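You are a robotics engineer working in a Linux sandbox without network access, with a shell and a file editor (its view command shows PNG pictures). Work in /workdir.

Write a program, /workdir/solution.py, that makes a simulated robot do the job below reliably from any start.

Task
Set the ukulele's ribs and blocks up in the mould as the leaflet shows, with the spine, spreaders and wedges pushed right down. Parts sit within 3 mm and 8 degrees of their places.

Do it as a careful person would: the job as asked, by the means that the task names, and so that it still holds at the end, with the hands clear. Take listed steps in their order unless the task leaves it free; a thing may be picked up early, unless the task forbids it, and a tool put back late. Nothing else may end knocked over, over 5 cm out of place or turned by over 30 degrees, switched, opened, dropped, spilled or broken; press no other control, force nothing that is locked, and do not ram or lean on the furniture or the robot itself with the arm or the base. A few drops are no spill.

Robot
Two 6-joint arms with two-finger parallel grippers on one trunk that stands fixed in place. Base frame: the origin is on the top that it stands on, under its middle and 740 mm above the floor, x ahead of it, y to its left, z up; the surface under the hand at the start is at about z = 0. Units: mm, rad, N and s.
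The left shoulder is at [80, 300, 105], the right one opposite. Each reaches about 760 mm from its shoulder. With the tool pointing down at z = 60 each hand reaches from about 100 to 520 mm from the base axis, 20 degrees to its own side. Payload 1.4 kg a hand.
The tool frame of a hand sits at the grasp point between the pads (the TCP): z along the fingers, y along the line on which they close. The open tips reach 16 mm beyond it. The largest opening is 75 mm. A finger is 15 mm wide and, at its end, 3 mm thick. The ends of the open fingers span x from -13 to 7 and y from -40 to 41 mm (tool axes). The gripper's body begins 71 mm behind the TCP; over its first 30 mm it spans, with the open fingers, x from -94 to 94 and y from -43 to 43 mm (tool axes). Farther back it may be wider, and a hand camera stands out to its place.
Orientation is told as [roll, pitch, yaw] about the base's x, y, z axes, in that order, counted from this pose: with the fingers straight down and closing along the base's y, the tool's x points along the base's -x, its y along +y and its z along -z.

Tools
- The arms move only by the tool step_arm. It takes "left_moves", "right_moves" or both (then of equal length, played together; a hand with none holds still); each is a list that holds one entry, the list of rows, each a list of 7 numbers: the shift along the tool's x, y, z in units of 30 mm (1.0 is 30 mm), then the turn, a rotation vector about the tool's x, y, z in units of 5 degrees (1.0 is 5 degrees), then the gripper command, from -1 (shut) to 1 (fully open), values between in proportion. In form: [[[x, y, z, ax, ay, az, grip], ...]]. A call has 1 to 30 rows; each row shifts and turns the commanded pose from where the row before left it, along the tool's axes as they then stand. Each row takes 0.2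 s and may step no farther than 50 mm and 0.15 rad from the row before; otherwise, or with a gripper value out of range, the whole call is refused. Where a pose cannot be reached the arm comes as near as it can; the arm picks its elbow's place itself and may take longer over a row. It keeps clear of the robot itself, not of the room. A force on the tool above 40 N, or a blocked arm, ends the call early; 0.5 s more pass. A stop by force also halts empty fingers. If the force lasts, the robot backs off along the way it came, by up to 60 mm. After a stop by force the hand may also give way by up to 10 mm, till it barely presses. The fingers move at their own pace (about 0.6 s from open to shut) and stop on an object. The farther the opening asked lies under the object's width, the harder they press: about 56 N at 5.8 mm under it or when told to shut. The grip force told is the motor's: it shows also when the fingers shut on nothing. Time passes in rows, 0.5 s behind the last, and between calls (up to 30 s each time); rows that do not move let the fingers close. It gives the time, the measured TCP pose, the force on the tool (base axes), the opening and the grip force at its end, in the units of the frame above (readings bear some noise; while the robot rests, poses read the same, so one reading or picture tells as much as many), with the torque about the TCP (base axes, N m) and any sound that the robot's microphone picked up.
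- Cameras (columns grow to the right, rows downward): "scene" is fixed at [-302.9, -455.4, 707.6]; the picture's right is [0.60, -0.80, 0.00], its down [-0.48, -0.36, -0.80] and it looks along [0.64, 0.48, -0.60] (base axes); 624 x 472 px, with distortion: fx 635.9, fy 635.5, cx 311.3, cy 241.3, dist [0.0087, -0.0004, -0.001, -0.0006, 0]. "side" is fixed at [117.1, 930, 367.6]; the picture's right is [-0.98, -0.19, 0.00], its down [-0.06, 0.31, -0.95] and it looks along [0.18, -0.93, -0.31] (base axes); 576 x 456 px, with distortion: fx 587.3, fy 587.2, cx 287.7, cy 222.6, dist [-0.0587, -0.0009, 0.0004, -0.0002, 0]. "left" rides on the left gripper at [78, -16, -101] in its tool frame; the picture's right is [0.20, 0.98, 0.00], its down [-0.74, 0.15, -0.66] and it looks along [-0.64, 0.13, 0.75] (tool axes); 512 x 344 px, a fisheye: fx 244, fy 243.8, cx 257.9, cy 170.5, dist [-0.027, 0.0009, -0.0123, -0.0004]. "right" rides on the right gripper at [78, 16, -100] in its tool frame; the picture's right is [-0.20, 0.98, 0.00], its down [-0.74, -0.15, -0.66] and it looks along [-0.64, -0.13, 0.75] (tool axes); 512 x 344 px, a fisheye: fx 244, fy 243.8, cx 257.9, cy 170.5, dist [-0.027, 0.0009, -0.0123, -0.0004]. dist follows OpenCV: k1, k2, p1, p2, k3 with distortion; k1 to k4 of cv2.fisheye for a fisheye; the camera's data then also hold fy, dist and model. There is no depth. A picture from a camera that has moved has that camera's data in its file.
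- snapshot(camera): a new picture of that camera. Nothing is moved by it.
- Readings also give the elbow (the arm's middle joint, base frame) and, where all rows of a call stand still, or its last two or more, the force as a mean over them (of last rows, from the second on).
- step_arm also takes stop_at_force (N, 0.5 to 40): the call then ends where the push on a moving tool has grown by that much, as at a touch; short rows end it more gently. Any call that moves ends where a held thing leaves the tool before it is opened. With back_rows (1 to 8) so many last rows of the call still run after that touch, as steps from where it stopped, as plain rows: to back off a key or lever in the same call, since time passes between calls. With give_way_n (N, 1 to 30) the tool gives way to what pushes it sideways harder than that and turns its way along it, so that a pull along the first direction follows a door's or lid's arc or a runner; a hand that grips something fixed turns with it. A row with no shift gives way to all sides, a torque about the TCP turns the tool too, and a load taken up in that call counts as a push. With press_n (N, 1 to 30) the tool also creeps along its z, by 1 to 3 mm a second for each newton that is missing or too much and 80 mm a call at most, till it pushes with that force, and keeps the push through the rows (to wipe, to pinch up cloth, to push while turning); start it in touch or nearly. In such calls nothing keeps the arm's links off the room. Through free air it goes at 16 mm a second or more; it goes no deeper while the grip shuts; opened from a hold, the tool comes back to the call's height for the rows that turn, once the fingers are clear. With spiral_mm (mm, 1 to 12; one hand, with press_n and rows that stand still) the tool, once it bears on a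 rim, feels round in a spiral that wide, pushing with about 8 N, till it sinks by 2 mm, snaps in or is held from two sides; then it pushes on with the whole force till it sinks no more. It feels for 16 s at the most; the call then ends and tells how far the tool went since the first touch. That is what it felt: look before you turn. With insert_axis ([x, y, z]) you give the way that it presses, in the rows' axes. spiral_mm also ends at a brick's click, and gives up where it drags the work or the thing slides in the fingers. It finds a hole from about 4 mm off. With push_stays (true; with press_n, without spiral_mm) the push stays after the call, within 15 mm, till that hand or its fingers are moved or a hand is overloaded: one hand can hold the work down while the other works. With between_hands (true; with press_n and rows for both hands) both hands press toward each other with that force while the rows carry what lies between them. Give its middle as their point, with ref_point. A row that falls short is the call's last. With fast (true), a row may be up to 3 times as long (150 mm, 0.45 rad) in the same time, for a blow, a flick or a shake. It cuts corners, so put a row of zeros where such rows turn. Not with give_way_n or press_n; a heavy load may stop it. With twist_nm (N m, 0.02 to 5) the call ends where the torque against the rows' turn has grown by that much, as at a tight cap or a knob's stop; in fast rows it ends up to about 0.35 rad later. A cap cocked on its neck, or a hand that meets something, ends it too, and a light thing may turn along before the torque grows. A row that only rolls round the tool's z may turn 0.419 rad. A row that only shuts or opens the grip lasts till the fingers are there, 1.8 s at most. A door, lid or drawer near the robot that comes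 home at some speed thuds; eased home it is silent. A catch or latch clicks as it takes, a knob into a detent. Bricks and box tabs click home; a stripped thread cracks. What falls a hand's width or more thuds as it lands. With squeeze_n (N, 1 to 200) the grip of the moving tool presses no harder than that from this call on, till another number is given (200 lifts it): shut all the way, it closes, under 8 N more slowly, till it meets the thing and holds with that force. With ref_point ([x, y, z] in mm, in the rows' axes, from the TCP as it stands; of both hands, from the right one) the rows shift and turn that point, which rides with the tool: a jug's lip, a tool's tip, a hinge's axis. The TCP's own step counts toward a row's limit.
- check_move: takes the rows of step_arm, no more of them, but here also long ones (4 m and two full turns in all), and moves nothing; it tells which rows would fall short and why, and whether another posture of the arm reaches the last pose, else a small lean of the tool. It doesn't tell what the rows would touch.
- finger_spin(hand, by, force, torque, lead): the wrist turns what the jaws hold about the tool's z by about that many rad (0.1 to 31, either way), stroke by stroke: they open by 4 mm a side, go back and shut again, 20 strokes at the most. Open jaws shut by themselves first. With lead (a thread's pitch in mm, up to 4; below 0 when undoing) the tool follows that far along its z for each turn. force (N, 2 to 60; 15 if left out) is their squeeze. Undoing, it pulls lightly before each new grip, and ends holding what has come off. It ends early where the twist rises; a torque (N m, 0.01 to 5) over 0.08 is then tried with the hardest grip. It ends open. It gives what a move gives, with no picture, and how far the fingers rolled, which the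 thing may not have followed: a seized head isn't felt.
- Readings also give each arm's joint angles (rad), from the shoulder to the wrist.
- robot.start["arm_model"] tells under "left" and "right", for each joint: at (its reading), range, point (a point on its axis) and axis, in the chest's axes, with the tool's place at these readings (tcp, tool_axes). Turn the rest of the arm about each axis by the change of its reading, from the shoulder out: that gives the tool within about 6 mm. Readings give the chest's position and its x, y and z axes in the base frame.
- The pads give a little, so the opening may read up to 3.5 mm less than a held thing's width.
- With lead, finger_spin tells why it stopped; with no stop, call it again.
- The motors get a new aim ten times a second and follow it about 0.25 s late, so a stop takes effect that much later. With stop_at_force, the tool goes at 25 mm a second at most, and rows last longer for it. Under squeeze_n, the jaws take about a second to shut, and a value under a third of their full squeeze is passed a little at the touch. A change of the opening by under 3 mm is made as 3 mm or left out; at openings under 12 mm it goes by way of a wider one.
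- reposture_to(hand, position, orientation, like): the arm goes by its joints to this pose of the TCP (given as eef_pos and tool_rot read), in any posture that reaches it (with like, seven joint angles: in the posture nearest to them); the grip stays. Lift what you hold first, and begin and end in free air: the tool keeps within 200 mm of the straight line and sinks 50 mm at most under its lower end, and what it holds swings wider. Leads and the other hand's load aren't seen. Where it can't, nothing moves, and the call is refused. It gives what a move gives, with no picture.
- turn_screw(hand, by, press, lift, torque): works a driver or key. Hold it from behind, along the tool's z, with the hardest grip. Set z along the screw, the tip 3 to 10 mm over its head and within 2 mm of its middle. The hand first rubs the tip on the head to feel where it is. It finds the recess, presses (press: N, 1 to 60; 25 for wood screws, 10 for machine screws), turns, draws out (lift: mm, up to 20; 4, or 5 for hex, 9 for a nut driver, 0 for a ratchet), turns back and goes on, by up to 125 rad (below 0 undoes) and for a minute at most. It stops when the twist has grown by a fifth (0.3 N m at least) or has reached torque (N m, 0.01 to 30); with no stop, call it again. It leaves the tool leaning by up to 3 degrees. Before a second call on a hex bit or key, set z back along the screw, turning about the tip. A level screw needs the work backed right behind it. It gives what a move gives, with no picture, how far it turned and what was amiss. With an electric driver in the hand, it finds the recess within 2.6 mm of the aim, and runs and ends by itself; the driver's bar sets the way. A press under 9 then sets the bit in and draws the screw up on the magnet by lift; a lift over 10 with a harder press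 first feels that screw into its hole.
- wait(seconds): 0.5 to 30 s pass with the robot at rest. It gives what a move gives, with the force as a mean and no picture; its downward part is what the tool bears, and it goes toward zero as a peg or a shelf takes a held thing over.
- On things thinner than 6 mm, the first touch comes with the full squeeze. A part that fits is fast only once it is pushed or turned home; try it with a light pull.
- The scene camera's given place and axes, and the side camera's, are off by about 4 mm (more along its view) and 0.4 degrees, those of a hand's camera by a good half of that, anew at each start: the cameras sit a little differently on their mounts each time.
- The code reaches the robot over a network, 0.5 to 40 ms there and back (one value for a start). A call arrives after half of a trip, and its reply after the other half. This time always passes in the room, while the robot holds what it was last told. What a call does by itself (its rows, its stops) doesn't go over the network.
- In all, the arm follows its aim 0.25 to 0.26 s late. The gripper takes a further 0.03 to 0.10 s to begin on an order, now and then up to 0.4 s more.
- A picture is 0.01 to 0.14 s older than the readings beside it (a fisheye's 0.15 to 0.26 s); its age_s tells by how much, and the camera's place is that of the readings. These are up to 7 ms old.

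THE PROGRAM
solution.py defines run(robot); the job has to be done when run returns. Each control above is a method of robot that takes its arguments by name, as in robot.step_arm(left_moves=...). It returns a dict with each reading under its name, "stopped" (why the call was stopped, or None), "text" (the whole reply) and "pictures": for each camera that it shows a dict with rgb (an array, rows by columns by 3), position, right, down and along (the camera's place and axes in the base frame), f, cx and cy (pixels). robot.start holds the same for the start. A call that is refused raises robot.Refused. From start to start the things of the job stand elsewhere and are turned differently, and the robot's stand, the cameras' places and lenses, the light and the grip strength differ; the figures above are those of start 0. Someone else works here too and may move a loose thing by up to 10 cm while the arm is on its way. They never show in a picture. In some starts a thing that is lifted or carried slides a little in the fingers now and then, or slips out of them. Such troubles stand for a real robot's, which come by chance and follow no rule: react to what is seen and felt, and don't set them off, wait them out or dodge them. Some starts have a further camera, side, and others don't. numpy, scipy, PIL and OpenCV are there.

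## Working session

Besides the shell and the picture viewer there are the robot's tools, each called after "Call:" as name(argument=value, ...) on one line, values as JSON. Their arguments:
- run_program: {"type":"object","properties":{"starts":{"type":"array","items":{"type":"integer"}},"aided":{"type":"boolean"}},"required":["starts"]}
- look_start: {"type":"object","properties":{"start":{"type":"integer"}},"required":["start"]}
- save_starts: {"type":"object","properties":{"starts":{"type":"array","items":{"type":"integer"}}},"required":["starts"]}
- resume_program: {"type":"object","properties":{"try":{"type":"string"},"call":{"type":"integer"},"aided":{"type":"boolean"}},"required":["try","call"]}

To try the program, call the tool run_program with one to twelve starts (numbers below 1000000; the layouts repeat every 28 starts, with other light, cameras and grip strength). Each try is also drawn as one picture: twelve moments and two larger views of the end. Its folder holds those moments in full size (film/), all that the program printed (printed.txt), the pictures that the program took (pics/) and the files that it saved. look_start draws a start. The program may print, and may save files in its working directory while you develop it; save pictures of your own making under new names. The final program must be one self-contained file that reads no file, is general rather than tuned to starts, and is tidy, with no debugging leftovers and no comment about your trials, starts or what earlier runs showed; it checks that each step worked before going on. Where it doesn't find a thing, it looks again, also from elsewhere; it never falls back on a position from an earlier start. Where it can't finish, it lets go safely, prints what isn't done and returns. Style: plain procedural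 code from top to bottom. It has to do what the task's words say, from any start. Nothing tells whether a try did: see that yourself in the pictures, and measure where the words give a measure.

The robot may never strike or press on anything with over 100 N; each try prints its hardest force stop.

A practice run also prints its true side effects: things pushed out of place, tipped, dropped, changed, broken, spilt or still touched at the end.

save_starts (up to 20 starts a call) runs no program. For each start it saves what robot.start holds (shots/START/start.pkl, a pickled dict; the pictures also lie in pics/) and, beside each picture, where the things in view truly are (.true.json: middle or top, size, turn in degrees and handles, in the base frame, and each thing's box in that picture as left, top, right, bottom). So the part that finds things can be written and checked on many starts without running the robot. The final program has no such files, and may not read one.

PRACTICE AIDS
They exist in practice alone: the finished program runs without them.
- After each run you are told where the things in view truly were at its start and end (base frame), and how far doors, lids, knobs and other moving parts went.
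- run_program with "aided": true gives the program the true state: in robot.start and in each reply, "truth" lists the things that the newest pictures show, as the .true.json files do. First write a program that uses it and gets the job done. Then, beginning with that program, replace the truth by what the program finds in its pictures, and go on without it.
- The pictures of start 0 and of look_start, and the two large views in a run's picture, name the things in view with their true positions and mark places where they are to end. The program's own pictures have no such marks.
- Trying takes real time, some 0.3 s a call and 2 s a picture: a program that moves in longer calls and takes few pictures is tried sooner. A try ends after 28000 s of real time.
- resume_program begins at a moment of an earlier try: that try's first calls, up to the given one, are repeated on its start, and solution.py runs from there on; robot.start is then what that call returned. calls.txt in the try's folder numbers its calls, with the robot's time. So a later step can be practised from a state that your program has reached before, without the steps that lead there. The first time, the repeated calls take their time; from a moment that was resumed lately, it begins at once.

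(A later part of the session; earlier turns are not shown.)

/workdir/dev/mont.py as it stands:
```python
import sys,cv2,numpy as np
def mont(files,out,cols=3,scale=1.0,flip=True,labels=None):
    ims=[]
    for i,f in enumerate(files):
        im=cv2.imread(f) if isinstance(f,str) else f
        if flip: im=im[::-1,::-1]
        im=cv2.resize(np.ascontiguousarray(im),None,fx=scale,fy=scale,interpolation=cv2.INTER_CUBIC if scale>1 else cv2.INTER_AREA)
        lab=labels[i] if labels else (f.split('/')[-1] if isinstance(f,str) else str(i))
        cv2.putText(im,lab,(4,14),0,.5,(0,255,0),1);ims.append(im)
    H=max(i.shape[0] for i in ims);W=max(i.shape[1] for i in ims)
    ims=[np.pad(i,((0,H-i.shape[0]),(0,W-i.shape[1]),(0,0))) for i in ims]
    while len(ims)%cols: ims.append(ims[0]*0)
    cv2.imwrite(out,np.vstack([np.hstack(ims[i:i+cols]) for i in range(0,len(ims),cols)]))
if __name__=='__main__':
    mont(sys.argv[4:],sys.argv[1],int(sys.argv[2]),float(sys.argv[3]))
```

```bash
cd /workdir && cat src/30_vision.py; cat dev/build.py; ls dev
```

```text
# ---------------------------------------------------------------------------------------------
# Vision: shapes are fitted to the edges in the pictures
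# ---------------------------------------------------------------------------------------------

# Brightness, two colour differences, and a redness that pale wood and the mat lack.
CHANNELS = np.array([[0.33, 0.34, 0.33], [1.0, -1.0, 0.0], [0.0, 0.7, -0.7],
                     [1.0, -1.64, 0.68]], np.float32)
FISHEYE_RADIUS = 250
NARROWING = (4.0, 3.0, 2.0, 1.5, 1.0, 0.8)
DIRECTIONS = 12


def camera_pose(picture):
    axes = np.column_stack([picture["right"], picture["down"], picture["along"]])
    return frame(Rotation.from_matrix(axes).as_matrix(), picture["position"])


def new_view(picture, pose):
    height, width = picture["rgb"].shape[:2]
    usable = np.zeros((height, width), np.uint8)
    usable[3:-3, 3:-3] = 1
    lens = {key: picture[key] for key in ("f", "fy", "cx", "cy", "dist", "model")}
    if lens["model"] == "fisheye":
        rows, columns = np.indices(usable.shape)
        usable[np.hypot(columns - lens["cx"], rows - lens["cy"]) > FISHEYE_RADIUS] = 0
    colours = np.ascontiguousarray(picture["rgb"].astype(np.float32) @ CHANNELS.T)
    return SimpleNamespace(colours=colours, usable=usable, lens=lens, pose=pose, robot=[])


def to_pixels(lens, points):
    """Where points, given in the camera's frame, lie in its picture."""
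    x, y, z = np.moveaxis(points, -1, 0)
    k = lens["dist"]
    if lens["model"] == "fisheye":
        radius = np.hypot(x, y) + 1e-9
        angle = np.arctan2(radius, z)
        square = np.minimum(angle ** 2, 1.7)
        scale = angle * np.polyval([*k[::-1], 1], square) / radius
        u, v = x * scale, y * scale
    else:
        x, y = x / np.maximum(z, 1), y / np.maximum(z, 1)
        square = np.minimum(x * x + y * y, 1.0)
        scale = np.polyval([k[4], k[1], k[0], 1], square)
        u = x * scale + 2 * k[2] * x * y + k[3] * (square + 2 * x * x)
        v = y * scale + 2 * k[3] * x * y + k[2] * (square + 2 * y * y)
    return np.stack([lens["f"] * u + lens["cx"], lens["fy"] * v + lens["cy"]], -1)


def project(view, points):
    return to_pixels(view.lens, (points - view.pose[:3, 3]) @ view.pose[:3, :3])


def at_pixels(image, pixels):
    """The image's values at the pixels; pixels outside it take those of its border."""
    column = np.clip(np.round(pixels[..., 0]), 0, image.shape[1] - 1).astype(int)
    row = np.clip(np.round(pixels[..., 1]), 0, image.shape[0] - 1).astype(int)
    return image[row, column]


def mask_gripper(view, mount, opening):
    """Mark what the hand hides from its own camera."""
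    covered = np.zeros_like(view.usable)
    for corners in gripper_pieces(opening)[:-2]:
        points = np.linspace(corners[:, None], corners, 5).reshape(-1, 3)
        pixels = to_pixels(view.lens, apply(inverse(mount), points))
        cv2.fillConvexPoly(covered, cv2.convexHull(np.round(pixels).astype(np.int32)), 1)
    rail = np.linspace([7.5, -58, -62], [7.5, 58, -62], 12)
    pixels = np.round(to_pixels(view.lens, apply(inverse(mount), rail))).astype(np.int32)
    cv2.fillPoly(covered, [np.vstack([pixels, pixels[[-1, 0]] + [0, 300]]).astype(np.int32)], 1)
    view.usable[cv2.dilate(covered, np.ones((7, 7), np.uint8)) > 0] = 0


def hidden(points, eye, faces):
    """Which points lie behind one of the faces, or far behind one and just beside it."""
    corners, rays = (faces - eye).astype(np.float32), (points - eye).astype(np.float32)
    normals = unit(np.cross(corners[:, 2] - corners[:, 0], corners[:, 3] - corners[:, 1]))
    distance = (normals * corners[:, 0]).sum(1)
    facing = np.sign(distance)[:, None]
    depth = rays @ (normals * facing).T - np.abs(distance)
    behind, margin, rays = depth > 0.3, np.float32(-0.011) * (depth > 7), unit(rays)
    for k in range(4):
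        behind &= rays @ (unit(np.cross(corners[:, k], corners[:, k - 3])) * facing).T >= margin
    middles = unit(unit(corners).mean(1))
    behind &= rays @ middles.T > (unit(corners) * middles[:, None]).sum(-1).min(1) - 0.002
    return behind.any(1)


def visible_edges(view, shape, pose, blockers):
    """The indices of the shape's edge points that the view can show."""
    points, eye = apply(pose, shape.points), view.pose[:3, 3]
    facing = np.einsum("ijk,ik->ij", shape.red_side @ pose[:3, :3].T, points - eye)
    index = np.flatnonzero((at_pixels(view.usable, project(view, points)) > 0)
                           & (facing[:, 0] * facing[:, 1] <= 0))
    faces = np.vstack([apply(pose, shape.faces), *blockers, *view.robot])
    return index[~hidden(points[index], eye, faces)]


def match_edges(view, shape, pose, index, sigma):
    """For edge points: their pixels, normals, the offset and weight of the edge found there,
    and how many pixels each stands for (at most one)."""
    points = apply(pose, shape.points[index])
    pixels = project(view, points)
    tangents = project(view, points + shape.tangents[index] @ pose[:3, :3].T) - pixels
    share = np.minimum(1, norm(tangents, axis=1))
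    tangents = unit(tangents)
    normals = tangents[:, ::-1] * [1, -1]
    reach = max(3, 2.5 * sigma) + 1
    offsets = np.arange(-reach, reach + 0.1, 0.5)
    spots = pixels[:, None] + offsets[:, None] * normals[:, None]
    left, middle, right = (
        cv2.remap(view.colours, (spots + aside * tangents[:, None]).astype(np.float32), None,
                  cv2.INTER_CUBIC, borderMode=cv2.BORDER_REPLICATE) for aside in (-1.2, 0, 1.2))
    profile = (left + middle + right) / 3
    slope, lengthwise = profile[:, 2:] - profile[:, :-2], (right - left)[:, 2:-2] / 2.4
    inward = project(view, points + shape.red_side[index].sum(1) @ pose[:3, :3].T) - pixels
    red = shape.red_side[index].any((1, 2))[:, None]
    reddening = np.maximum(0, 2 * slope[..., 3] * np.sign((inward * normals).sum(1))[:, None])
    slope = np.where(red, reddening, norm(slope[..., :3], axis=-1))
    lengthwise = np.where(red, 2 * lengthwise[..., 3], norm(lengthwise[..., :3], axis=-1))
    before, peak, after = slope[:, :-2], slope[:, 1:-1], slope[:, 2:]
    places = offsets[2:-2] + 0.25 * (before - after) / np.minimum(before - 2 * peak + after, -1e-6)
    faint = 0.04 * (np.abs(profile[:, 2:-2, 0]) + 25)
    weights = peak ** 2 / (peak ** 2 + faint ** 2 + 12 * lengthwise ** 2)
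    weights *= np.exp(-0.5 * np.minimum((places / sigma) ** 2, 50))
    weights *= (peak >= before) & (peak > after)
    best = (np.arange(len(index)), weights.argmax(1))
    return pixels, normals, np.where(weights[best] > 0, places[best], 0), weights[best], share


def fit(views, shape, expected, spread, pivot=None, blockers=(), sigmas=NARROWING, first=None):
    """Fit a shape's pose to the views.

    It may differ from the expected pose by about spread (three shifts and three turns, or the
    root of their covariance) along the axes of pivot. The result has the pose, its covariance,
    the number of edge points in view, and as its quality the share of them that lie on an edge.
    """
    pivot = expected if pivot is None else pivot
    spread = np.diag(spread) if np.ndim(spread) == 1 else spread
    pose, local = expected if first is None else first, inverse(pivot) @ expected
    scaled = np.linalg.pinv(spread) @ untwist(inverse(pivot) @ pose @ inverse(local))
    for round_, sigma in enumerate(sigmas):
        if round_ % 3 == 0:
            shown = [visible_edges(view, shape, pose, blockers) for view in views]
        normal, gradient, found, count = np.eye(6), -scaled, 0.0, 0.0
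        for view, index in zip(views, shown):
            if len(index) == 0:
                continue
            pixels, normals, offsets, weights, share = match_edges(view, shape, pose, index, sigma)
            points = apply(pose, shape.points[index])
            moved = project(view, points + 0.1 * pivot[:3, :3].T[:, None]) - pixels
            by_shift = (moved * normals).sum(-1).T / 0.1
            levers = apply(inverse(pivot), points)
            slope = np.hstack([by_shift, np.cross(levers, by_shift)]) @ spread
            trust = weights * share / (1 + sigma ** 2)
            normal += slope.T @ (slope * trust[:, None])
            gradient += slope.T @ (trust * offsets)
            found, count = found + weights @ share, count + share.sum()
        scaled = scaled + np.linalg.solve(normal, gradient)
        pose = pivot @ twist(spread @ scaled) @ local
    return SimpleNamespace(pose=pose, quality=found / (count + 5), count=count,
                           covariance=spread @ inverse(normal) @ spread.T, surprise=norm(scaled))


def edge_maps(colours, usable, blur):
    """For each of the directions, how much of an edge runs that way at each pixel."""
    smooth = cv2.GaussianBlur(colours[..., :3], (0, 0), 0.8)
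    gain = 100 / 8 / (smooth[..., 0] + 25)
    dx, dy = (cv2.Sobel(smooth, -1, *order) for order in ((1, 0), (0, 1)))
    xx, xy, yy = ((a * b).sum(-1) * gain ** 2 for a, b in ((dx, dx), (dx, dy), (dy, dy)))
    strength = (xx + yy) / (xx + yy + 12) * usable
    xx, xy, yy = (value / (xx + yy + 1e-3) for value in (xx, xy, yy))
    maps = []
    for angle in np.arange(DIRECTIONS) * np.pi / DIRECTIONS:
        sine, cosine = float(np.sin(angle)), float(np.cos(angle))
        across = np.square(sine ** 2 * xx - 2 * sine * cosine * xy + cosine ** 2 * yy)
        response = cv2.dilate(across * across * across * strength, np.ones((3, 3), np.uint8))
        maps.append(cv2.GaussianBlur(response, (0, 0), blur))
    return np.array(maps)


def direction_bins(tangents):
    angle = np.arctan2(tangents[..., 1], tangents[..., 0])
    return np.round(angle / np.pi * DIRECTIONS).astype(int) % DIRECTIONS


def likeliest_poses(view, shape, expected, spread, pivot, blockers=(), count=3):
    """Out of many poses within the spread, the few that put most of the shape on edges."""
    maps = np.moveaxis(edge_maps(view.colours, view.usable, 2.0), 0, -1)
    index = visible_edges(view, shape, expected, blockers)
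    index = index[::len(index) // 150 + 1]
    spread = np.diag(spread) if np.ndim(spread) == 1 else spread
    points = apply(inverse(pivot) @ expected, shape.points[index])
    ahead = apply(expected, shape.points[index] + shape.tangents[index])
    bins = direction_bins(project(view, ahead) - project(view, apply(pivot, points)))
    chance, kept = np.random.default_rng(0), np.zeros((1, 6))
    for width in (1.3, 0.5, 0.25, 0.12):
        draws = np.resize(kept, (2500, 6)) + width * chance.normal(size=(2500, 6))
        poses = inverse(view.pose) @ pivot @ twist(draws @ spread.T)
        responses = at_pixels(maps, to_pixels(view.lens, apply(poses, points)))
        scores = responses[:, np.arange(len(bins)), bins].sum(1) - 0.1 * (draws ** 2).sum(1)
        kept = draws[np.argsort(-scores)[:40]]
    return pivot @ twist(kept[:count * 5:5] @ spread.T) @ inverse(pivot) @ expected


def fit_widely(view, shape, expected, spread, pivot, blockers=(), good=0.6):
    """Fit a shape; where it does not lock on at once, search the whole spread first."""
    best = fit([view], shape, expected, spread, pivot, blockers)
    if best.quality < good and best.count > 10:
        for first in likeliest_poses(view, shape, expected, spread, pivot, blockers):
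            found = fit([view], shape, expected, spread, pivot, blockers, (5, 4, *NARROWING), first)
            best = max(best, found, key=lambda result: result.quality)
    return best


def uncovered(view, faces):
    """The view's usable pixels, without those that show one of the faces."""
    usable = view.usable.copy()
    corners = np.linspace(faces, np.roll(faces, -1, 1), 6, False, axis=2).reshape(len(faces), -1, 3)
    ahead = (unit(corners - view.pose[:3, 3]) @ view.pose[:3, Z]).min(1) > -0.1
    for outline in np.round(project(view, corners[ahead])).astype(np.int32):
        cv2.fillPoly(usable, [outline], 0)
    return cv2.erode(usable, np.ones((5, 5), np.uint8))


def plan_edges(views, z, area, known=()):
    """Edge maps, 3 mm a cell, of the plane at height z as the views show it beside the known."""
    low, high = area
    xs, ys = (np.arange(a, b, 1.5) for a, b in zip(low, low + (high - low) // 3 * 3 - 0.1))
    grid = np.stack(np.broadcast_arrays(xs, ys[:, None], z), -1).astype(np.float32)
    total, seen = 0, 0
    for view in views:
        pixels = project(view, grid).astype(np.float32)
        usable = uncovered(view, np.vstack(known)) if len(known) else view.usable
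        usable = at_pixels(usable, pixels)
        steep = np.clip(3 * unit(view.pose[:3, 3] - grid[::2, ::2])[..., Z] - 1, 0, 1)
        weight = (usable[::2, ::2] * steep).astype(np.float32)
        colours = cv2.remap(view.colours, pixels, None, cv2.INTER_LINEAR)
        total, seen = total + weight * edge_maps(colours, usable, 1.2)[:, ::2, ::2], seen + weight
    return (total + 0.1) / (seen + 1)


def search_plan(layers, low, count):
    """The likeliest poses on the table of a shape; a layer has edge maps and their outline."""
    samples = []
    for maps, outline in layers:
        size = sum(norm(np.diff(line, axis=0), axis=1).sum() for line in outline)
        pieces = [along(line, min(size / 50, norm(np.ptp(line, axis=0)) / 4)) for line in outline]
        samples.append((maps, *(np.vstack(half) for half in zip(*pieces))))
    radius = max(norm(points[:, :2], axis=1).max() for _, points, _ in samples)
    margin = int(radius / 3) + 2
    samples = [(np.pad(maps, ((0, 0), (margin, margin), (margin, margin))), *rest)
               for maps, *rest in samples]
    height, width = layers[0][0].shape[1:]
    best, best_yaw = np.zeros((2, height, width), np.float32)
    for yaw in np.arange(0, 2 * np.pi, min(0.13, 4 / radius)):
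        turn, score = spin(Z, yaw), np.zeros_like(best)
        for maps, points, tangents in samples:
            cells = np.round(apply(turn, points) / 3).astype(int) + margin
            for (column, row, _), k in zip(cells, direction_bins(apply(turn, tangents))):
                score += maps[k, row:row + height, column:column + width]
        best_yaw[score > best] = yaw
        best = np.maximum(best, score)
    poses = []
    for _ in range(count):
        row, column = np.unravel_index(best.argmax(), best.shape)
        poses.append(shift(*(low + 3 * np.array([column, row]))) @ spin(Z, best_yaw[row, column]))
        cv2.circle(best, (int(column), int(row)), 4, 0, -1)
    return poses
import sys,glob
s='\n\n'.join(open(f).read() for f in sorted(glob.glob('/workdir/src/*.py'))+['/workdir/dev/'+a+'.py' for a in sys.argv[1:]])
compile(s,'solution.py','exec');open('/workdir/solution.py','w').write(s);print(len(s.split('\n')),'lines')
import builtins,dis,types
ns={};exec(compile(s,'solution.py','exec'),ns)
def walk(c):
    for i in dis.get_instructions(c):
        if i.opname=='LOAD_GLOBAL' and i.argval not in ns and not hasattr(builtins,i.argval):print('UNDEFINED',i.argval,'in',c.co_name)
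    for k in c.co_consts:
        if isinstance(k,types.CodeType):walk(k)
walk(compile(s,'solution.py','exec'))
for f in sorted(glob.glob('/workdir/src/*.py')):
    for n,l in enumerate(open(f)):
        if len(l)>101:print('LONG',f[13:],n+1)
__pycache__
ba0.py
ba1.pkl
ba2.pkl
base0.py
build.py
bundle.py
cam0.py
ed.py
edge0.py
ex10.py
ex11.py
ex12.py
ex2.py
ex3.py
ex4.py
ex5.py
ex6.py
ex7.py
ex8.py
ex9.py
exlib.py
full.py
kin0.py
load.py
mont.py
mould0.py
parts0.py
reach_s.pkl
resume.txt
show.py
summ.py
t1.py
t10.py
t11.py
t12.py
t13.py
t2.py
t20.py
t21.py
t22.py
t23.py
t24.py
t25.py
t26.py
t27.py
t3.py
t30.py
t31.py
t4.py
t40.py
t41.py
t42.py
t43.py
t5.py
t6.py
t7.py
t8.py
t9.py
tail.py
```

```bash
cd /workdir && rm -f dev/resume.txt.bak; cat dev/resume.txt; cat dev/tail.py dev/full.py dev/summ.py; python3 dev/build.py tail full
```

```text
027_start3 370
# ---- development tail: logging and checkpoints (never part of the final program) ----
import pickle as _pk, time as _time, os as _os, sys as _sys, glob as _glob, traceback as _tb
np.set_printoptions(precision=2, suppress=True, linewidth=200)
_L = dict(views=[], moves=[], notes=[]); _N = [0]; _J = [None]
def _six(T):
    v = untwist(T); return np.r_[v[:3], np.degrees(v[3:])]
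class _Robot:
    def __init__(s, r): s._r = r; s.start = r.start; s.Refused = r.Refused; s.truth = r.start.get('truth')
    def __getattr__(s, k):
        f = getattr(s._r, k)
        def g(**kw):
            out = f(**kw); _N[0] += 1
            if 'truth' in out: s.truth = out['truth']
            if out.get('stopped'): print(f'   [{_N[0]}] STOP', out['stopped'][:230])
            if 'sound' in out.get('text', '') or 'microphone' in out.get('text', ''): print(f'   [{_N[0]}] SOUND', [l for l in out['text'].split('\n') if 'sound' in l or 'microphone' in l])
            if k == 'step_arm' and 'out of reach' in out.get('text', ''): print(f'   [{_N[0]}] REACH', [l for l in out['text'].split('\n') if 'out of reach' in l])
            return out
        return g
def _state(job): return [(t.name, None if t.pose is None else t.pose.copy()) for t in job.things]
_send = send
def send(job, arm, commands, **o):
    q0 = arm.joints; _J[0] = job
    try: _send(job, arm, commands, **o)
    finally:
      r = job.reply; h = arm.name
      _L['moves'].append(dict(n=_N[0], arm=h, cmd=np.array(commands[-1]), q0=q0, q=arm.joints, F=r[h + '_wrist_force'], M=r[h + '_wrist_torque'], op=arm.opening, t=r['t'], stop=r['stopped'], tool=where_is(arm), rows=len(commands)))
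_look = look
def look(job, arm, touching=False):
    pred = where_is(arm); v = _look(job, arm, touching)
    _L['views'].append(dict(n=_N[0], arm=arm.name, lens=v.lens, pose=v.pose, tool=v.tool, pred=pred, mount=arm.mount, opening=arm.opening, fixed=v.fixed, quality=v.quality, count=v.count, things=_state(job), held=arm.held and arm.held.name, in_hand=arm.in_hand, q=arm.joints, slack=arm.slack, truth=job.robot.truth, base=arm.base @ twist(arm.errors[0]), touching=touching, joints=[a.joints for a in job.arms]))
    v.n = _N[0]
    if _VERBOSE: print(f'   [{_N[0]}] look {arm.name} q={v.quality:.2f} n={v.count:.0f} {"fixed" if v.fixed else "FREE"}', _six(inverse(pred) @ v.tool))
    return v
def _checkpoint(job, tag):
    r = job.robot; job.robot = None
    _pk.dump((job, _N[0]), open(f'ck_{_N[0]:04d}_{tag.replace(" ", "_")}.pkl', 'wb')); job.robot = r
    print(f'== checkpoint call {_N[0]} t={job.reply["t"]} {tag}')
def _resume(robot):
    d, n = open('/workdir/dev/resume.txt').read().split()
    job, n = _pk.load(open(_glob.glob(f'/workdir/runs/{d}/ck_{int(n):04d}_*.pkl')[0], 'rb'))
    assert abs(job.reply['t'] - robot.start['t']) < 31, 'wrong checkpoint'
    job.robot = robot; _N[0] = n; return job
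def _finish():
    _pk.dump(_L, open('log.pkl', 'wb'))
_VERBOSE = True

def _err(P, ref):
    if (ref[:3, 0] @ P[:3, 0]) < 0: P = P @ HALF_TURN
    return _six(shift(*-ref[:3, 3]) @ P @ inverse(ref) @ shift(*ref[:3, 3]))
def _fmt(e): return ' '.join(f'{v:5.1f}' for v in e)
def _pos(job, arm, tag, ref=None, probe=False):
    v = look(job, arm); p = arm.held; ref = p.goal if ref is None else ref; e = _err(p.pose, ref); x = ''
    if probe:
        f = fit([v], p.shape, p.pose, SLIPPED_GRIP, v.tool, blockers(job, p)); x = f' | free {_fmt(_err(f.pose, ref))} q{f.quality:.2f} n{f.count:.0f}'
    print(f' [{_N[0]}] {tag:9s}{_fmt(e)} q{v.quality:.2f}{"" if v.fixed else "FREE"} F{np.array(job.reply[arm.name + "_wrist_force"]).round().astype(int)}{x}')
    return e
# ---- dev: whole run with a trace ----
_VERBOSE = False
_T = []
def _tr(*a): _T.append(f'[{_N[0]}] ' + ' '.join(str(x) for x in a))
_print = print
def print(*a): _tr('PRINT', *a); _print(f'[{_N[0]}]', *a)
def _wrap(name, before=None, after=None):
    f = globals()[name]
    def g(*a, **k):
        if before: before(*a, **k)
        r = f(*a, **k)
        if after: after(r, *a, **k)
        return r
    globals()[name] = g
def _F(job, arm): return np.array(job.reply[arm.name + '_wrist_force']).round().astype(int)
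def _plan(r, job, part):
    h = (r.target @ r.hold); tilt = np.degrees(np.arccos(-h[2, 2]))
    _tr('PLAN', part.name, r.arm.name, f'cost {r.cost:.1f} tilt {tilt:.0f} tcp', r.hold[:3, 3].round(1), 'open', round(r.opening), 'w', round(r.width, 1), 'src', _six(r.source)[[0, 1, 5]].round(), 'tgt', _six(r.target)[[0, 1, 2, 5]].round())
_wrap('plan_move', after=_plan)
def _watch(r, job, arm, touching=False):
    p = arm.held; v = _L['views'][-1]
    _tr('   watch', _fmt(_err(p.pose, p.goal)), f'q{v["quality"]:.2f}/{v["count"]:.0f}{"" if v["fixed"] else " FREE"} op{arm.opening:.1f}', _F(job, arm), 'ih', _fmt(_six(inverse(_IH[0]) @ arm.in_hand)) if _IH[0] is not None and np.abs(_IH[0] - arm.in_hand).max() > 1e-9 else '')
    _IH[0] = arm.in_hand.copy()
_IH = [None]
def _w0(job, arm, touching=False): _IH[0] = arm.in_hand.copy()
_wrap('watch', _w0, _watch)
_wrap('take', after=lambda r, job, part, plan: _tr('TAKEN', part.name, 'off plan', _fmt(_six(plan.hold @ plan.arm.in_hand)), 'op', plan.arm.opening))
_wrap('pass_gate', lambda job, arm, goal, gate, aside: _tr('  gate rise', round(gate.rise, 1), 'aside', np.round(aside, 1)), lambda r, *a: _tr('  ->', 'passed' if r else 'FAILED'))
_wrap('let_go', after=lambda r, job, arm: _tr('LETGO', f'q{r.quality:.2f}/{r.count:.0f}', _fmt(_six(r.pose))))
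_wrap('check_seated', after=lambda r, job, arm, part, goal, found: _tr('SEATED', part.name, _fmt(_err(part.pose, goal)), 't', job.reply['t']))
_wrap('find_again', lambda job, thing: _tr('FIND_AGAIN', thing.name))
_wrap('find_missing', after=lambda r, job, *a: _tr('FOUND', [(t.name, None if t.pose is None else (*_six(t.pose)[[0, 1, 5]].round().astype(int).tolist(), round(float(getattr(t, 'likeness', 0)), 2))) for t in job.parts + job.holders if not t.seated]))
_wrap('install', lambda job, part: _checkpoint(job, part.name))
def _checkpoint(job, tag):
    r = job.robot; job.robot = None
    _pk.dump((job, _N[0]), open(f'ck_{_N[0]:04d}_{tag.replace(" ", "_")}.pkl', 'wb')); job.robot = r
    _tr('== checkpoint t', job.reply['t'], tag)
_run = run
def run(robot):
    robot = _Robot(robot); t0 = _time.process_time()
    try:
        if robot.start['t'] > 1:
            job = _resume(robot); _J[0] = job
            for p, q in zip(job.parts, list_parts()): p.shape, p.goal = q.shape, q.goal
            globals().update(new_job=lambda robot: job, set_out=lambda job: None)
            _f, _s = find_missing, survey
            def s1(*a): globals()['survey'] = _s
            def f1(*a): globals()['find_missing'] = _f
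            globals().update(survey=s1, find_missing=f1)
            _i = install
            globals()['install'] = lambda job, part: None if part.seated else _i(job, part)
        _run(robot)
    except Exception:
        print(_tb.format_exc())
    finally:
        _print('calls', _N[0], 'cpu', round(_time.process_time() - t0), 't', _J[0].reply['t'])
        open('trace.txt', 'w').write('\n'.join(_T) + '\n'); _finish()
import sys,glob,re
for d in sorted(glob.glob(f'/workdir/runs/{sys.argv[1]}*')):
    out=[];cur=None
    for l in open(d+'/trace.txt'):
        n=l.split(']')[0][1:]
        if '== checkpoint' in l: out.append(f'\n  {n}:{l.split(" ",5)[5].strip()}:')
        elif 'PLAN' in l:
            m=re.search(r'(left|right) cost (\S+) tilt (\d+)',l);out.append(f'[{m[1][0]} c{m[2]} t{m[3]}]')
        elif '-> passed' in l: out.append('+')
        elif '-> FAILED' in l: out.append('x')
        elif 'PRINT' in l and 'REACH' in l: out.append('R')
        elif 'PRINT Trouble' in l: out.append(f'<{n} '+l.split(': ',1)[1].strip()[:32]+'>')
        elif 'FIND_AGAIN' in l: out.append('?')
        elif 'PRINT' in l and 'STOP' not in l: out.append('\n  '+l.strip()[:70])
    s=''.join(out)
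    if len(sys.argv)<3: s=re.sub(r'\n  \d+:[a-z ]+:\[[^\]]*\]\++(?=\n)','',s)
    print(d.split('/')[-1],s)
2068 lines
```

Call:
run_program(starts=[84,86,88,89,90,91])

```text
start 84: the program ran to its end; ended at 673 s after 450 calls; force stops 0; side effects: none; picture: runs/032_start84/film.png
truly, at the start (base frame, mm): bent mahogany rib middle [310.0, -60.0, 28.0], turned -90.0 degrees; bent mahogany rib middle [308.0, 309.0, 28.0], turned 86.0 degrees; wide neck block middle [180.0, -42.0, 36.0], turned -94.0 degrees; narrow tail block middle [138.0, 227.0, 36.0], turned -104.0 degrees; notched spine middle [350.0, -200.0, 20.0], turned -11.0 degrees; long spreader middle [393.0, 399.0, 24.0], turned 168.0 degrees; short spreader middle [211.0, -215.0, 24.0], turned -125.0 degrees; medium spreader middle [210.0, 403.0, 24.0], turned 11.0 degrees; walnut wedge middle [375.0, -32.0, 48.0], turned 0.0 degrees; walnut wedge middle [375.0, 272.0, 48.0], turned 0.0 degrees; black jack socket middle [278.0, -435.0, 11.0], turned -90.0 degrees; brass saddle middle [278.0, 456.0, 7.0], turned -90.0 degrees; leaflet middle [570.0, 108.0, 133.0], turned -89.0 degrees; blue tone potentiometer middle [209.0, -435.0, 18.0], turned -90.0 degrees; brass thumb nut middle [228.0, 458.0, 5.0], turned -90.0 degrees; brass saddle middle [278.0, 504.0, 7.0], turned -90.0 degrees
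truly, at the end (base frame, mm): bent mahogany rib middle [309.0, 80.0, 43.0], turned -90.0 degrees; bent mahogany rib middle [309.0, 160.0, 43.0], turned 90.0 degrees; wide neck block middle [415.0, 120.0, 46.0], turned 90.0 degrees; narrow tail block middle [202.0, 120.0, 46.0], turned -89.0 degrees; notched spine middle [309.0, 120.0, 30.0], turned 0.0 degrees; long spreader middle [249.0, 121.0, 39.0], turned 90.0 degrees; short spreader middle [331.0, 120.0, 39.0], turned -90.0 degrees; medium spreader middle [377.0, 119.0, 39.0], turned 90.0 degrees; walnut wedge middle [217.0, 121.0, 54.0], turned 1.0 degrees; walnut wedge middle [400.0, 121.0, 54.0], turned 0.0 degrees; large volume potentiometer middle [139.0, -435.0, 18.0], turned -90.0 degrees; large volume potentiometer middle [69.0, -435.0, 18.0], turned -90.0 degrees; blue tone potentiometer middle [209.0, -435.0, 18.0], turned -90.0 degrees; brass thumb nut middle [228.0, 458.0, 5.0], turned -90.0 degrees; brass thumb nut middle [228.0, 507.0, 5.0], turned -90.0 degrees; white spacer collar middle [177.0, 548.0, 4.0], turned -90.0 degrees
[450] All parts are in their places.
calls 450 cpu 58 t 672.9

start 86: the program ran to its end; ended at 722 s after 480 calls; force stops 0; side effects: none; picture: runs/032_start86/film.png
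truly, at the start (base frame, mm): bent mahogany rib middle [310.0, -160.0, 28.0], turned -90.0 degrees; bent mahogany rib middle [310.0, 200.0, 28.0], turned 90.0 degrees; wide neck block middle [155.0, -135.0, 36.0], turned -117.0 degrees; narrow tail block middle [123.0, 49.0, 36.0], turned 175.0 degrees; notched spine middle [368.0, -305.0, 20.0], turned 80.0 degrees; long spreader middle [379.0, 308.0, 24.0], turned -31.0 degrees; short spreader middle [101.0, -144.0, 24.0], turned 98.0 degrees; medium spreader middle [211.0, 294.0, 24.0], turned -9.0 degrees; walnut wedge middle [375.0, -132.0, 48.0], turned 0.0 degrees; walnut wedge middle [375.0, 172.0, 48.0], turned 0.0 degrees; brass saddle middle [278.0, 356.0, 7.0], turned -90.0 degrees; silver bridge bar middle [387.0, 440.0, 6.0], turned 0.0 degrees; black tailpiece middle [330.0, 440.0, 6.0], turned 0.0 degrees; brass saddle middle [278.0, 404.0, 7.0], turned -90.0 degrees; brass thumb nut middle [228.0, 358.0, 5.0], turned -90.0 degrees; brass saddle middle [278.0, 452.0, 7.0], turned -90.0 degrees
truly, at the end (base frame, mm): bent mahogany rib middle [309.0, -20.0, 43.0], turned -90.0 degrees; bent mahogany rib middle [309.0, 61.0, 43.0], turned 90.0 degrees; wide neck block middle [415.0, 20.0, 46.0], turned 90.0 degrees; narrow tail block middle [202.0, 19.0, 46.0], turned 90.0 degrees; notched spine middle [309.0, 21.0, 30.0], turned 0.0 degrees; long spreader middle [250.0, 21.0, 39.0], turned -90.0 degrees; short spreader middle [332.0, 21.0, 39.0], turned 90.0 degrees; medium spreader middle [378.0, 21.0, 39.0], turned -91.0 degrees; walnut wedge middle [217.0, 19.0, 54.0], turned 0.0 degrees; walnut wedge middle [400.0, 20.0, 54.0], turned 0.0 degrees; white spacer collar middle [177.0,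 448.0, 4.0], turned -90.0 degrees; large volume potentiometer middle [139.0, -535.0, 18.0], turned -90.0 degrees; white spacer collar middle [177.0, 500.0, 4.0], turned -90.0 degrees; large volume potentiometer middle [69.0, -535.0, 18.0], turned -90.0 degrees; brass thumb nut middle [228.0, 456.0, 5.0], turned -90.0 degrees; blue tone potentiometer middle [209.0, -535.0, 18.0], turned -90.0 degrees
[480] All parts are in their places.
calls 480 cpu 70 t 722.4

start 88: the program ran to its end; ended at 56 s after 26 calls; force stops 0; side effects: none; picture: runs/032_start88/film.png
truly, at the start (base frame, mm): bent mahogany rib middle [314.0, -175.0, 28.0], turned -85.0 degrees; bent mahogany rib middle [310.0, 200.0, 28.0], turned 90.0 degrees; wide neck block middle [126.0, -51.0, 36.0], turned -66.0 degrees; narrow tail block middle [233.0, 166.0, 36.0], turned -112.0 degrees; notched spine middle [330.0, -351.0, 20.0], turned 141.0 degrees; long spreader middle [507.0, 310.0, 24.0], turned -157.0 degrees; short spreader middle [101.0, -166.0, 24.0], turned -14.0 degrees; medium spreader middle [95.0, 164.0, 24.0], turned -12.0 degrees; walnut wedge middle [375.0, -132.0, 48.0], turned 0.0 degrees; walnut wedge middle [375.0, 172.0, 48.0], turned 0.0 degrees; brass saddle middle [278.0, 356.0, 7.0], turned -90.0 degrees; silver bridge bar middle [387.0, 440.0, 6.0], turned 0.0 degrees; black tailpiece middle [330.0, 440.0, 6.0], turned 0.0 degrees; brass saddle middle [278.0, 404.0, 7.0], turned -90.0 degrees; brass thumb nut middle [228.0, 358.0, 5.0], turned -90.0 degrees; brass saddle middle [278.0, 452.0, 7.0], turned -90.0 degrees
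truly, at the end (base frame, mm): bent mahogany rib middle [314.0, -175.0, 28.0], turned -85.0 degrees; bent mahogany rib middle [310.0, 200.0, 28.0], turned 90.0 degrees; wide neck block middle [126.0, -51.0, 36.0], turned -66.0 degrees; narrow tail block middle [233.0, 166.0, 36.0], turned -112.0 degrees; notched spine middle [330.0, -351.0, 20.0], turned 141.0 degrees; long spreader middle [507.0, 310.0, 24.0], turned -157.0 degrees; short spreader middle [101.0, -166.0, 24.0], turned -14.0 degrees; medium spreader middle [95.0, 164.0, 24.0], turned -12.0 degrees; walnut wedge middle [375.0, -132.0, 48.0], turned 0.0 degrees; walnut wedge middle [375.0, 172.0, 48.0], turned 0.0 degrees; white spacer collar middle [177.0, 448.0, 4.0], turned -90.0 degrees; white spacer collar middle [177.0, 500.0, 4.0], turned -90.0 degrees; large volume potentiometer middle [139.0, -535.0, 18.0], turned -90.0 degrees; brass thumb nut middle [228.0, 456.0, 5.0], turned -90.0 degrees; blue tone potentiometer middle [209.0, -535.0, 18.0], turned -90.0 degrees; large volume potentiometer middle [69.0, -535.0, 18.0], turned -90.0 degrees
[25] Stopping: there is no free way for the hand.
[26] Not done: left rib, right rib, neck block, tail block, spine, long spreader, short spreader, medium spreader, neck wedge, tail wedge
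calls 26 cpu 5 t 56.5

start 89: the program ran to its end; ended at 784 s after 528 calls; force stops 0; side effects: none; picture: runs/032_start89/film.png
truly, at the start (base frame, mm): bent mahogany rib middle [364.0, -218.0, 28.0], turned -90.0 degrees; bent mahogany rib middle [367.0, 155.0, 28.0], turned 88.0 degrees; wide neck block middle [291.0, -182.0, 36.0], turned -85.0 degrees; narrow tail block middle [172.0, 83.0, 36.0], turned -106.0 degrees; notched spine middle [439.0, -401.0, 20.0], turned 36.0 degrees; long spreader middle [339.0, 247.0, 24.0], turned 19.0 degrees; short spreader middle [260.0, -322.0, 24.0], turned -138.0 degrees; medium spreader middle [145.0, 207.0, 24.0], turned -155.0 degrees; walnut wedge middle [425.0, -182.0, 48.0], turned 0.0 degrees; walnut wedge middle [425.0, 122.0, 48.0], turned 0.0 degrees; brass saddle middle [328.0, 306.0, 7.0], turned -90.0 degrees; brass saddle middle [328.0, 354.0, 7.0], turned -90.0 degrees; black tailpiece middle [380.0, 390.0, 6.0], turned 0.0 degrees; silver bridge bar middle [437.0, 390.0, 6.0], turned 0.0 degrees; brass thumb nut middle [278.0, 308.0, 5.0], turned -90.0 degrees; brass saddle middle [328.0, 402.0, 7.0], turned -90.0 degrees
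truly, at the end (base frame, mm): bent mahogany rib middle [360.0, -71.0, 43.0], turned -90.0 degrees; bent mahogany rib middle [360.0, 11.0, 43.0], turned 90.0 degrees; wide neck block middle [467.0, -30.0, 46.0], turned -90.0 degrees; narrow tail block middle [253.0, -30.0, 46.0], turned -91.0 degrees; notched spine middle [360.0, -30.0, 30.0], turned 0.0 degrees; long spreader middle [300.0, -31.0, 39.0], turned -89.0 degrees; short spreader middle [382.0, -30.0, 39.0], turned -90.0 degrees; medium spreader middle [428.0, -29.0, 39.0], turned 91.0 degrees; walnut wedge middle [451.0, -31.0, 54.0], turned 0.0 degrees; walnut wedge middle [267.0, -31.0, 54.0], turned -1.0 degrees; white spacer collar middle [227.0, 398.0, 4.0], turned -90.0 degrees; brass thumb nut middle [278.0, 455.0, 5.0], turned -90.0 degrees; brass thumb nut middle [278.0, 406.0, 5.0], turned -90.0 degrees; large volume potentiometer middle [119.0, -585.0, 18.0], turned -90.0 degrees; large volume potentiometer middle [189.0, -585.0, 18.0], turned -90.0 degrees; brass thumb nut middle [278.0, 357.0, 5.0], turned -90.0 degrees
[528] All parts are in their places.
calls 528 cpu 137 t 784.1

start 90: the program ran to its end; ended at 770 s after 525 calls; force stops 0; side effects: none; picture: runs/032_start90/film.png
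truly, at the start (base frame, mm): bent mahogany rib middle [360.0, -60.0, 28.0], turned -90.0 degrees; bent mahogany rib middle [360.0, 300.0, 28.0], turned 90.0 degrees; wide neck block middle [215.0, -29.0, 36.0], turned -76.0 degrees; narrow tail block middle [157.0, 266.0, 36.0], turned 157.0 degrees; notched spine middle [386.0, -212.0, 20.0], turned -159.0 degrees; long spreader middle [491.0, 414.0, 24.0], turned 26.0 degrees; short spreader middle [170.0, -175.0, 24.0], turned 99.0 degrees; medium spreader middle [310.0, 376.0, 24.0], turned 179.0 degrees; walnut wedge middle [425.0, -32.0, 48.0], turned 0.0 degrees; walnut wedge middle [425.0, 272.0, 48.0], turned 0.0 degrees; black jack socket middle [328.0, -435.0, 11.0], turned -90.0 degrees; brass saddle middle [328.0, 456.0, 7.0], turned -90.0 degrees; blue tone potentiometer middle [259.0, -435.0, 18.0], turned -90.0 degrees; brass thumb nut middle [278.0, 458.0, 5.0], turned -90.0 degrees; brass saddle middle [328.0, 504.0, 7.0], turned -90.0 degrees; brass thumb nut middle [278.0, 507.0, 5.0], turned -90.0 degrees
truly, at the end (base frame, mm): bent mahogany rib middle [360.0, 80.0, 43.0], turned -90.0 degrees; bent mahogany rib middle [360.0, 161.0, 43.0], turned 90.0 degrees; wide neck block middle [467.0, 120.0, 46.0], turned -90.0 degrees; narrow tail block middle [253.0, 121.0, 46.0], turned -90.0 degrees; notched spine middle [360.0, 120.0, 30.0], turned 0.0 degrees; long spreader middle [300.0, 120.0, 39.0], turned -90.0 degrees; short spreader middle [382.0, 121.0, 39.0], turned 90.0 degrees; medium spreader middle [428.0, 121.0, 39.0], turned 90.0 degrees; walnut wedge middle [268.0, 120.0, 54.0], turned 0.0 degrees; walnut wedge middle [451.0, 121.0, 54.0], turned 0.0 degrees; large volume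 potentiometer middle [119.0, -435.0, 18.0], turned -90.0 degrees; large volume potentiometer middle [189.0, -435.0, 18.0], turned -90.0 degrees; brass thumb nut middle [278.0, 458.0, 5.0], turned -90.0 degrees; blue tone potentiometer middle [259.0, -435.0, 18.0], turned -90.0 degrees; white spacer collar middle [227.0, 548.0, 4.0], turned -90.0 degrees; tapered control panel middle [120.0, -600.0, 11.0], turned -90.0 degrees
[525] All parts are in their places.
calls 525 cpu 81 t 770.0

start 91: the program ran to its end; ended at 378 s after 1227 calls; force stops 0; side effects: none; picture: runs/032_start91/film.png
truly, at the start (base frame, mm): bent mahogany rib middle [366.0, -106.0, 28.0], turned -91.0 degrees; bent mahogany rib middle [360.0, 300.0, 28.0], turned 90.0 degrees; wide neck block middle [270.0, -35.0, 36.0], turned -81.0 degrees; narrow tail block middle [152.0, 313.0, 36.0], turned -24.0 degrees; notched spine middle [363.0, -184.0, 20.0], turned 4.0 degrees; long spreader middle [359.0, 375.0, 24.0], turned -6.0 degrees; short spreader middle [143.0, -127.0, 24.0], turned -18.0 degrees; medium spreader middle [178.0, 462.0, 24.0], turned -79.0 degrees; walnut wedge middle [425.0, -32.0, 48.0], turned 0.0 degrees; walnut wedge middle [425.0, 272.0, 48.0], turned 0.0 degrees; black jack socket middle [328.0, -435.0, 11.0], turned -90.0 degrees; brass saddle middle [328.0, 456.0, 7.0], turned -90.0 degrees; blue tone potentiometer middle [259.0, -435.0, 18.0], turned -90.0 degrees; brass thumb nut middle [278.0, 458.0, 5.0], turned -90.0 degrees; brass saddle middle [328.0, 504.0, 7.0], turned -90.0 degrees; brass thumb nut middle [278.0, 507.0, 5.0], turned -90.0 degrees
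truly, at the end (base frame, mm): bent mahogany rib middle [360.0, 80.0, 43.0], turned -90.0 degrees; bent mahogany rib middle [360.0, 160.0, 43.0], turned 90.0 degrees; wide neck block middle [466.0, 120.0, 46.0], turned -91.0 degrees; narrow tail block middle [152.0, 313.0, 36.0], turned -24.0 degrees; notched spine middle [363.0, -184.0, 20.0], turned 4.0 degrees; long spreader middle [359.0, 375.0, 24.0], turned -6.0 degrees; short spreader middle [143.0, -127.0, 24.0], turned -18.0 degrees; medium spreader middle [178.0, 462.0, 24.0], turned -79.0 degrees; walnut wedge middle [425.0, -32.0, 48.0], turned 0.0 degrees; walnut wedge middle [425.0, 272.0, 48.0], turned 0.0 degrees; large volume potentiometer middle [119.0, -435.0, 18.0], turned -90.0 degrees; large volume potentiometer middle [189.0, -435.0, 18.0], turned -90.0 degrees; blue tone potentiometer middle [259.0, -435.0, 18.0], turned -90.0 degrees; white spacer collar middle [227.0, 548.0, 4.0], turned -90.0 degrees; tapered control panel middle [120.0, -600.0, 11.0], turned -90.0 degrees; brass thumb nut middle [278.0, 458.0, 5.0], turned -90.0 degrees
[328] Trouble with the tail block: no hand can take it and reach its place.
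[445] Trouble with the tail block: no hand can take it and reach its place.
[544] Trouble with the tail block: no hand can take it and reach its place.
[748] Trouble with the tail block: no hand can take it and reach its place.
[954] Trouble with the tail block: no hand can take it and reach its place.
[1095] Trouble with the tail block: no hand can take it and reach its place.
[1225] Trouble with the tail block: no hand can take it and reach its place.
[1225] Stopping: the tail block could not be set in its place.
[1227] Not done: tail block, spine, long spreader, short spreader, medium spreader, neck wedge, tail wedge
calls 1227 cpu 108 t 378.0
```

```bash
cd /workdir && python3 dev/summ.py 032; cat runs/032_start88/trace.txt; cat runs/032_start88/calls.txt | tail -12 | cut -c1-200; cat dev/t24.py; cat dev/load.py dev/show.py
```

```text
032_start84 
  162:tail block:[l c5.0 t0]+x+
  [450] PRINT All parts are in their places.
032_start86 
  323:medium spreader:[l c1.9 t16][l c2.8 t16]+x++
  [480] PRINT All parts are in their places.
032_start88 
  [25] PRINT Stopping: there is no free way for the hand.
  [26] PRINT Not done: left rib, right rib, neck block, tail block, spin
032_start89 
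  275:short spreader:[r c2.4 t8]+x++
  424:neck wedge:[r c3.2 t24]x+++
  [528] PRINT All parts are in their places.
032_start90 
  164:tail block:[l c9.3 t24][l c1.7 t0]++
  228:spine:[r c1.1 t0][l c1.1 t0]x+
  [525] PRINT All parts are in their places.
032_start91 
  165:tail block:<328 no hand can take it and reach it><445 no hand can take it and reach it><544 no hand can take it and reach it><748 no hand can take it and reach it><954 no hand can take it and reach it><1095 no hand can take it and reach it><1225 no hand can take it and reach it>
  [1225] PRINT Stopping: the tail block could not be set in its place.
  [1227] PRINT Not done: tail block, spine, long spreader, short spreade
[25] PRINT Stopping: there is no free way for the hand.
[26] PRINT Not done: left rib, right rib, neck block, tail block, spine, long spreader, short spreader, medium spreader, neck wedge, tail wedge
15 25.9 s step_arm
16 25.9 s snapshot
17 32.2 s step_arm
18 32.3 s snapshot
19 37.5 s step_arm
20 37.5 s snapshot
21 42.4 s step_arm
22 42.4 s snapshot
23 49.2 s step_arm
24 49.9 s step_arm
25 49.9 s snapshot
26 56.5 s step_arm
import sys,time;sys.path.insert(0,'/workdir/dev')
from show import *
def truejob(s):
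    st=start(s%28);job=SimpleNamespace(chance=np.random.default_rng(0),arms=[new_arm(st,n) for n in('left','right')]);m=mouldxy(s)
    for a in job.arms:a.base=shift(*-m);a.joints=PARKED*[a.side,1,1,1,1,1];a.parked=True
    job.mould=SimpleNamespace(name='mould',shape=mould_shape(),pose=np.eye(4));job.leaflet=SimpleNamespace(name='leaflet',shape=leaflet_shape(),pose=shift(163))
    job.surroundings=np.stack(np.meshgrid(range(60,400,10),[-490,490],range(0,300,10)),-1).reshape(-1,3)
    job.parts=list_parts();job.holders=[SimpleNamespace(name='holder',shape=block_shape(*HOLDER),pose=shift(65,y)) for y in(152,-152)]
    T=truth(s)
    for p in job.parts:
        if p.kind=='rib':
            sg=np.sign(p.goal[1,3]);t=[t for t in T if 'rib' in t['name'] and (t['centre'][1]-m[1])*sg>0][0];c=np.array(t['centre'])-m
            p.pose=shift(c[0],c[1])@spin(Z,np.radians(t['yaw'])-sg*np.pi/2)@shift(0,sg*9.5)
        elif p.kind=='wedge':p.pose=shift(65,152 if 'neck' in p.name else -152,4)
        else:p.pose=truepose(s,p.name)
    job.things=[job.mould,job.leaflet]+job.parts+job.holders;return job
if __name__=='__main__':
  for s in map(int,sys.argv[1:]):
    job=truejob(s);o=[];t0=time.time()
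    for p in job.parts:
      for leg in range(3):
        try:b=plan_move(job,p)
        except Setback:o.append('--NONE--');break
        tilt=np.degrees(np.arcsin(b.hold[2,0]));tip=(b.hold@[0,0,16,1])[2];relay=b.target[2,3]<3
        o.append(f'{b.arm.name[0]}{b.cost:.1f}/{tilt:.0f}'+('>' if relay else ''));p.pose=b.target
        if not relay:break
      p.pose=p.goal;p.seated=True
    print(s,mouldxy(s)[:2],' '.join(o),f'{time.time()-t0:.0f}s',flush=True)
import glob,sys,types,os
def source(extra=()):
    return '\n\n'.join(open(f).read() for f in sorted(glob.glob('/workdir/src/*.py'))+list(extra))
S=types.ModuleType('S');sys.modules['S']=S
open('/tmp/S_all.py','w').write(source())
exec(compile(source(),'/tmp/S_all.py','exec'),S.__dict__)
import numpy as np
np.set_printoptions(precision=2,suppress=True,linewidth=200)
import load
from S import *
from mont import mont
import pickle,json,glob
def rgb(view):
    return np.clip(view.colours[...,:3]@np.linalg.inv(CHANNELS[:3]).T,0,255).astype(np.uint8)
def draw(view,items,s=2,crop=None,blockers=None,flip=True,mask=False):
    """items: (shape,pose)"""
    im=rgb(view)[...,::-1].copy()
    if mask: im[view.usable==0]=im[view.usable==0]//2+np.array([60,0,60],np.uint8)
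    im=cv2.resize(im,None,fx=s,fy=s,interpolation=cv2.INTER_CUBIC)
    B=[apply(T,h.faces) for h,T in items] if blockers is None else blockers
    for h,T in items:
        i=visible_edges(view,h,T,B)
        for u in np.round((project(view,apply(T,h.points[i]))+.5)*s-.5).astype(int): cv2.circle(im,(int(u[0]),int(u[1])),1 if s>2 else 0,(255,255,0),-1)
    if flip and view.lens['model']=='fisheye': im=im[::-1,::-1]
    if crop: im=im[int(crop[1]*s):int(crop[3]*s),int(crop[0]*s):int(crop[2]*s)]
    return np.ascontiguousarray(im)
def start(s): return pickle.load(open(f'/workdir/shots/{s}/start.pkl','rb'))
def truth(s):
    seen={}
    for f in sorted(glob.glob(f'/workdir/shots/{s%28}/pics/*.true.json')):
        for t in json.load(open(f))['things']: seen[(t['name'],tuple(t['centre']))]=t
    return list(seen.values())
def mouldxy(s):
    w=np.array([t['centre'] for t in truth(s) if 'wedge' in t['name']]).mean(0)
    return np.array([w[0]-65,w[1],0])
def six(T):
    v=untwist(T);return np.r_[v[:3],np.degrees(v[3:])]
import os
def runlog(d): return pickle.load(open(f'/workdir/runs/{d}/log.pkl','rb'))
def logview(d,e,mask=True):
    f=picfiles(d)[e['n']]
    v=new_view(dict(e['lens'],rgb=cv2.imread(f)[...,::-1]),e['pose'])
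    if mask:mask_gripper(v,e['mount'],e['opening'])
    v.fixed=e['fixed'];v.n=e['n'];v.tool=e['tool'];return v
@functools.lru_cache(None)
def picfiles(d):
    calls=[l.split() for l in open(f'/workdir/runs/{d}/calls.txt')];n=[int(c[0]) for c in calls if 'snapshot' in c[3]]
    F=sorted((f for f in glob.glob(f'/workdir/runs/{d}/pics/*.png') if int(os.path.basename(f).split('_')[0])>0),key=lambda f:int(os.path.basename(f).split('_')[0]))
    return dict(zip(n[::-1],F[::-1]))
def surveyviews(d):
    L={e['n']:e for e in runlog(d)['views']};V=[]
    for n,T,f in pickle.load(open(f'/workdir/runs/{d}/views.pkl','rb')):v=logview(d,L[n]);v.pose=T;v.fixed=f;V.append(v)
    return V,dict(L[n]['things'])
def truepose(s,key):
    t=[t for t in truth(s) if key in t['name']][0];c=np.array(t['centre'])-mouldxy(s);return shift(c[0],c[1])@spin(Z,np.radians(t['yaw']))
def grid(ims,cols,out='/workdir/v/a.png'):
    ims=list(ims)+[ims[0]*0]*(-len(ims)%cols);cv2.imwrite(out,np.vstack([np.hstack(ims[i:i+cols]) for i in range(0,len(ims),cols)]))
@functools.lru_cache(None)
def shapes():
    P={p.name:p.shape for p in list_parts()};P.update(mould=mould_shape(),leaflet=leaflet_shape(),holder=block_shape(*HOLDER));P['wedge holder']=P['holder'];return P
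def overlay(d,n,s=2,crop=None,only=None):
    e=[e for e in runlog(d)['views'] if e['n']==n][0];v=logview(d,e);H=shapes()
    its=[(H[k],T) for k,T in e['things'] if T is not None];B=[apply(T,h.faces) for h,T in its]
    if only is not None:its=[(H[k],T) for k,T in e['things'] if T is not None and any(o in k for o in only)]
    im=draw(v,its,s,crop,blockers=B);cv2.putText(im,str(n),(5,15),0,.5,(0,255,255),1);return im
```

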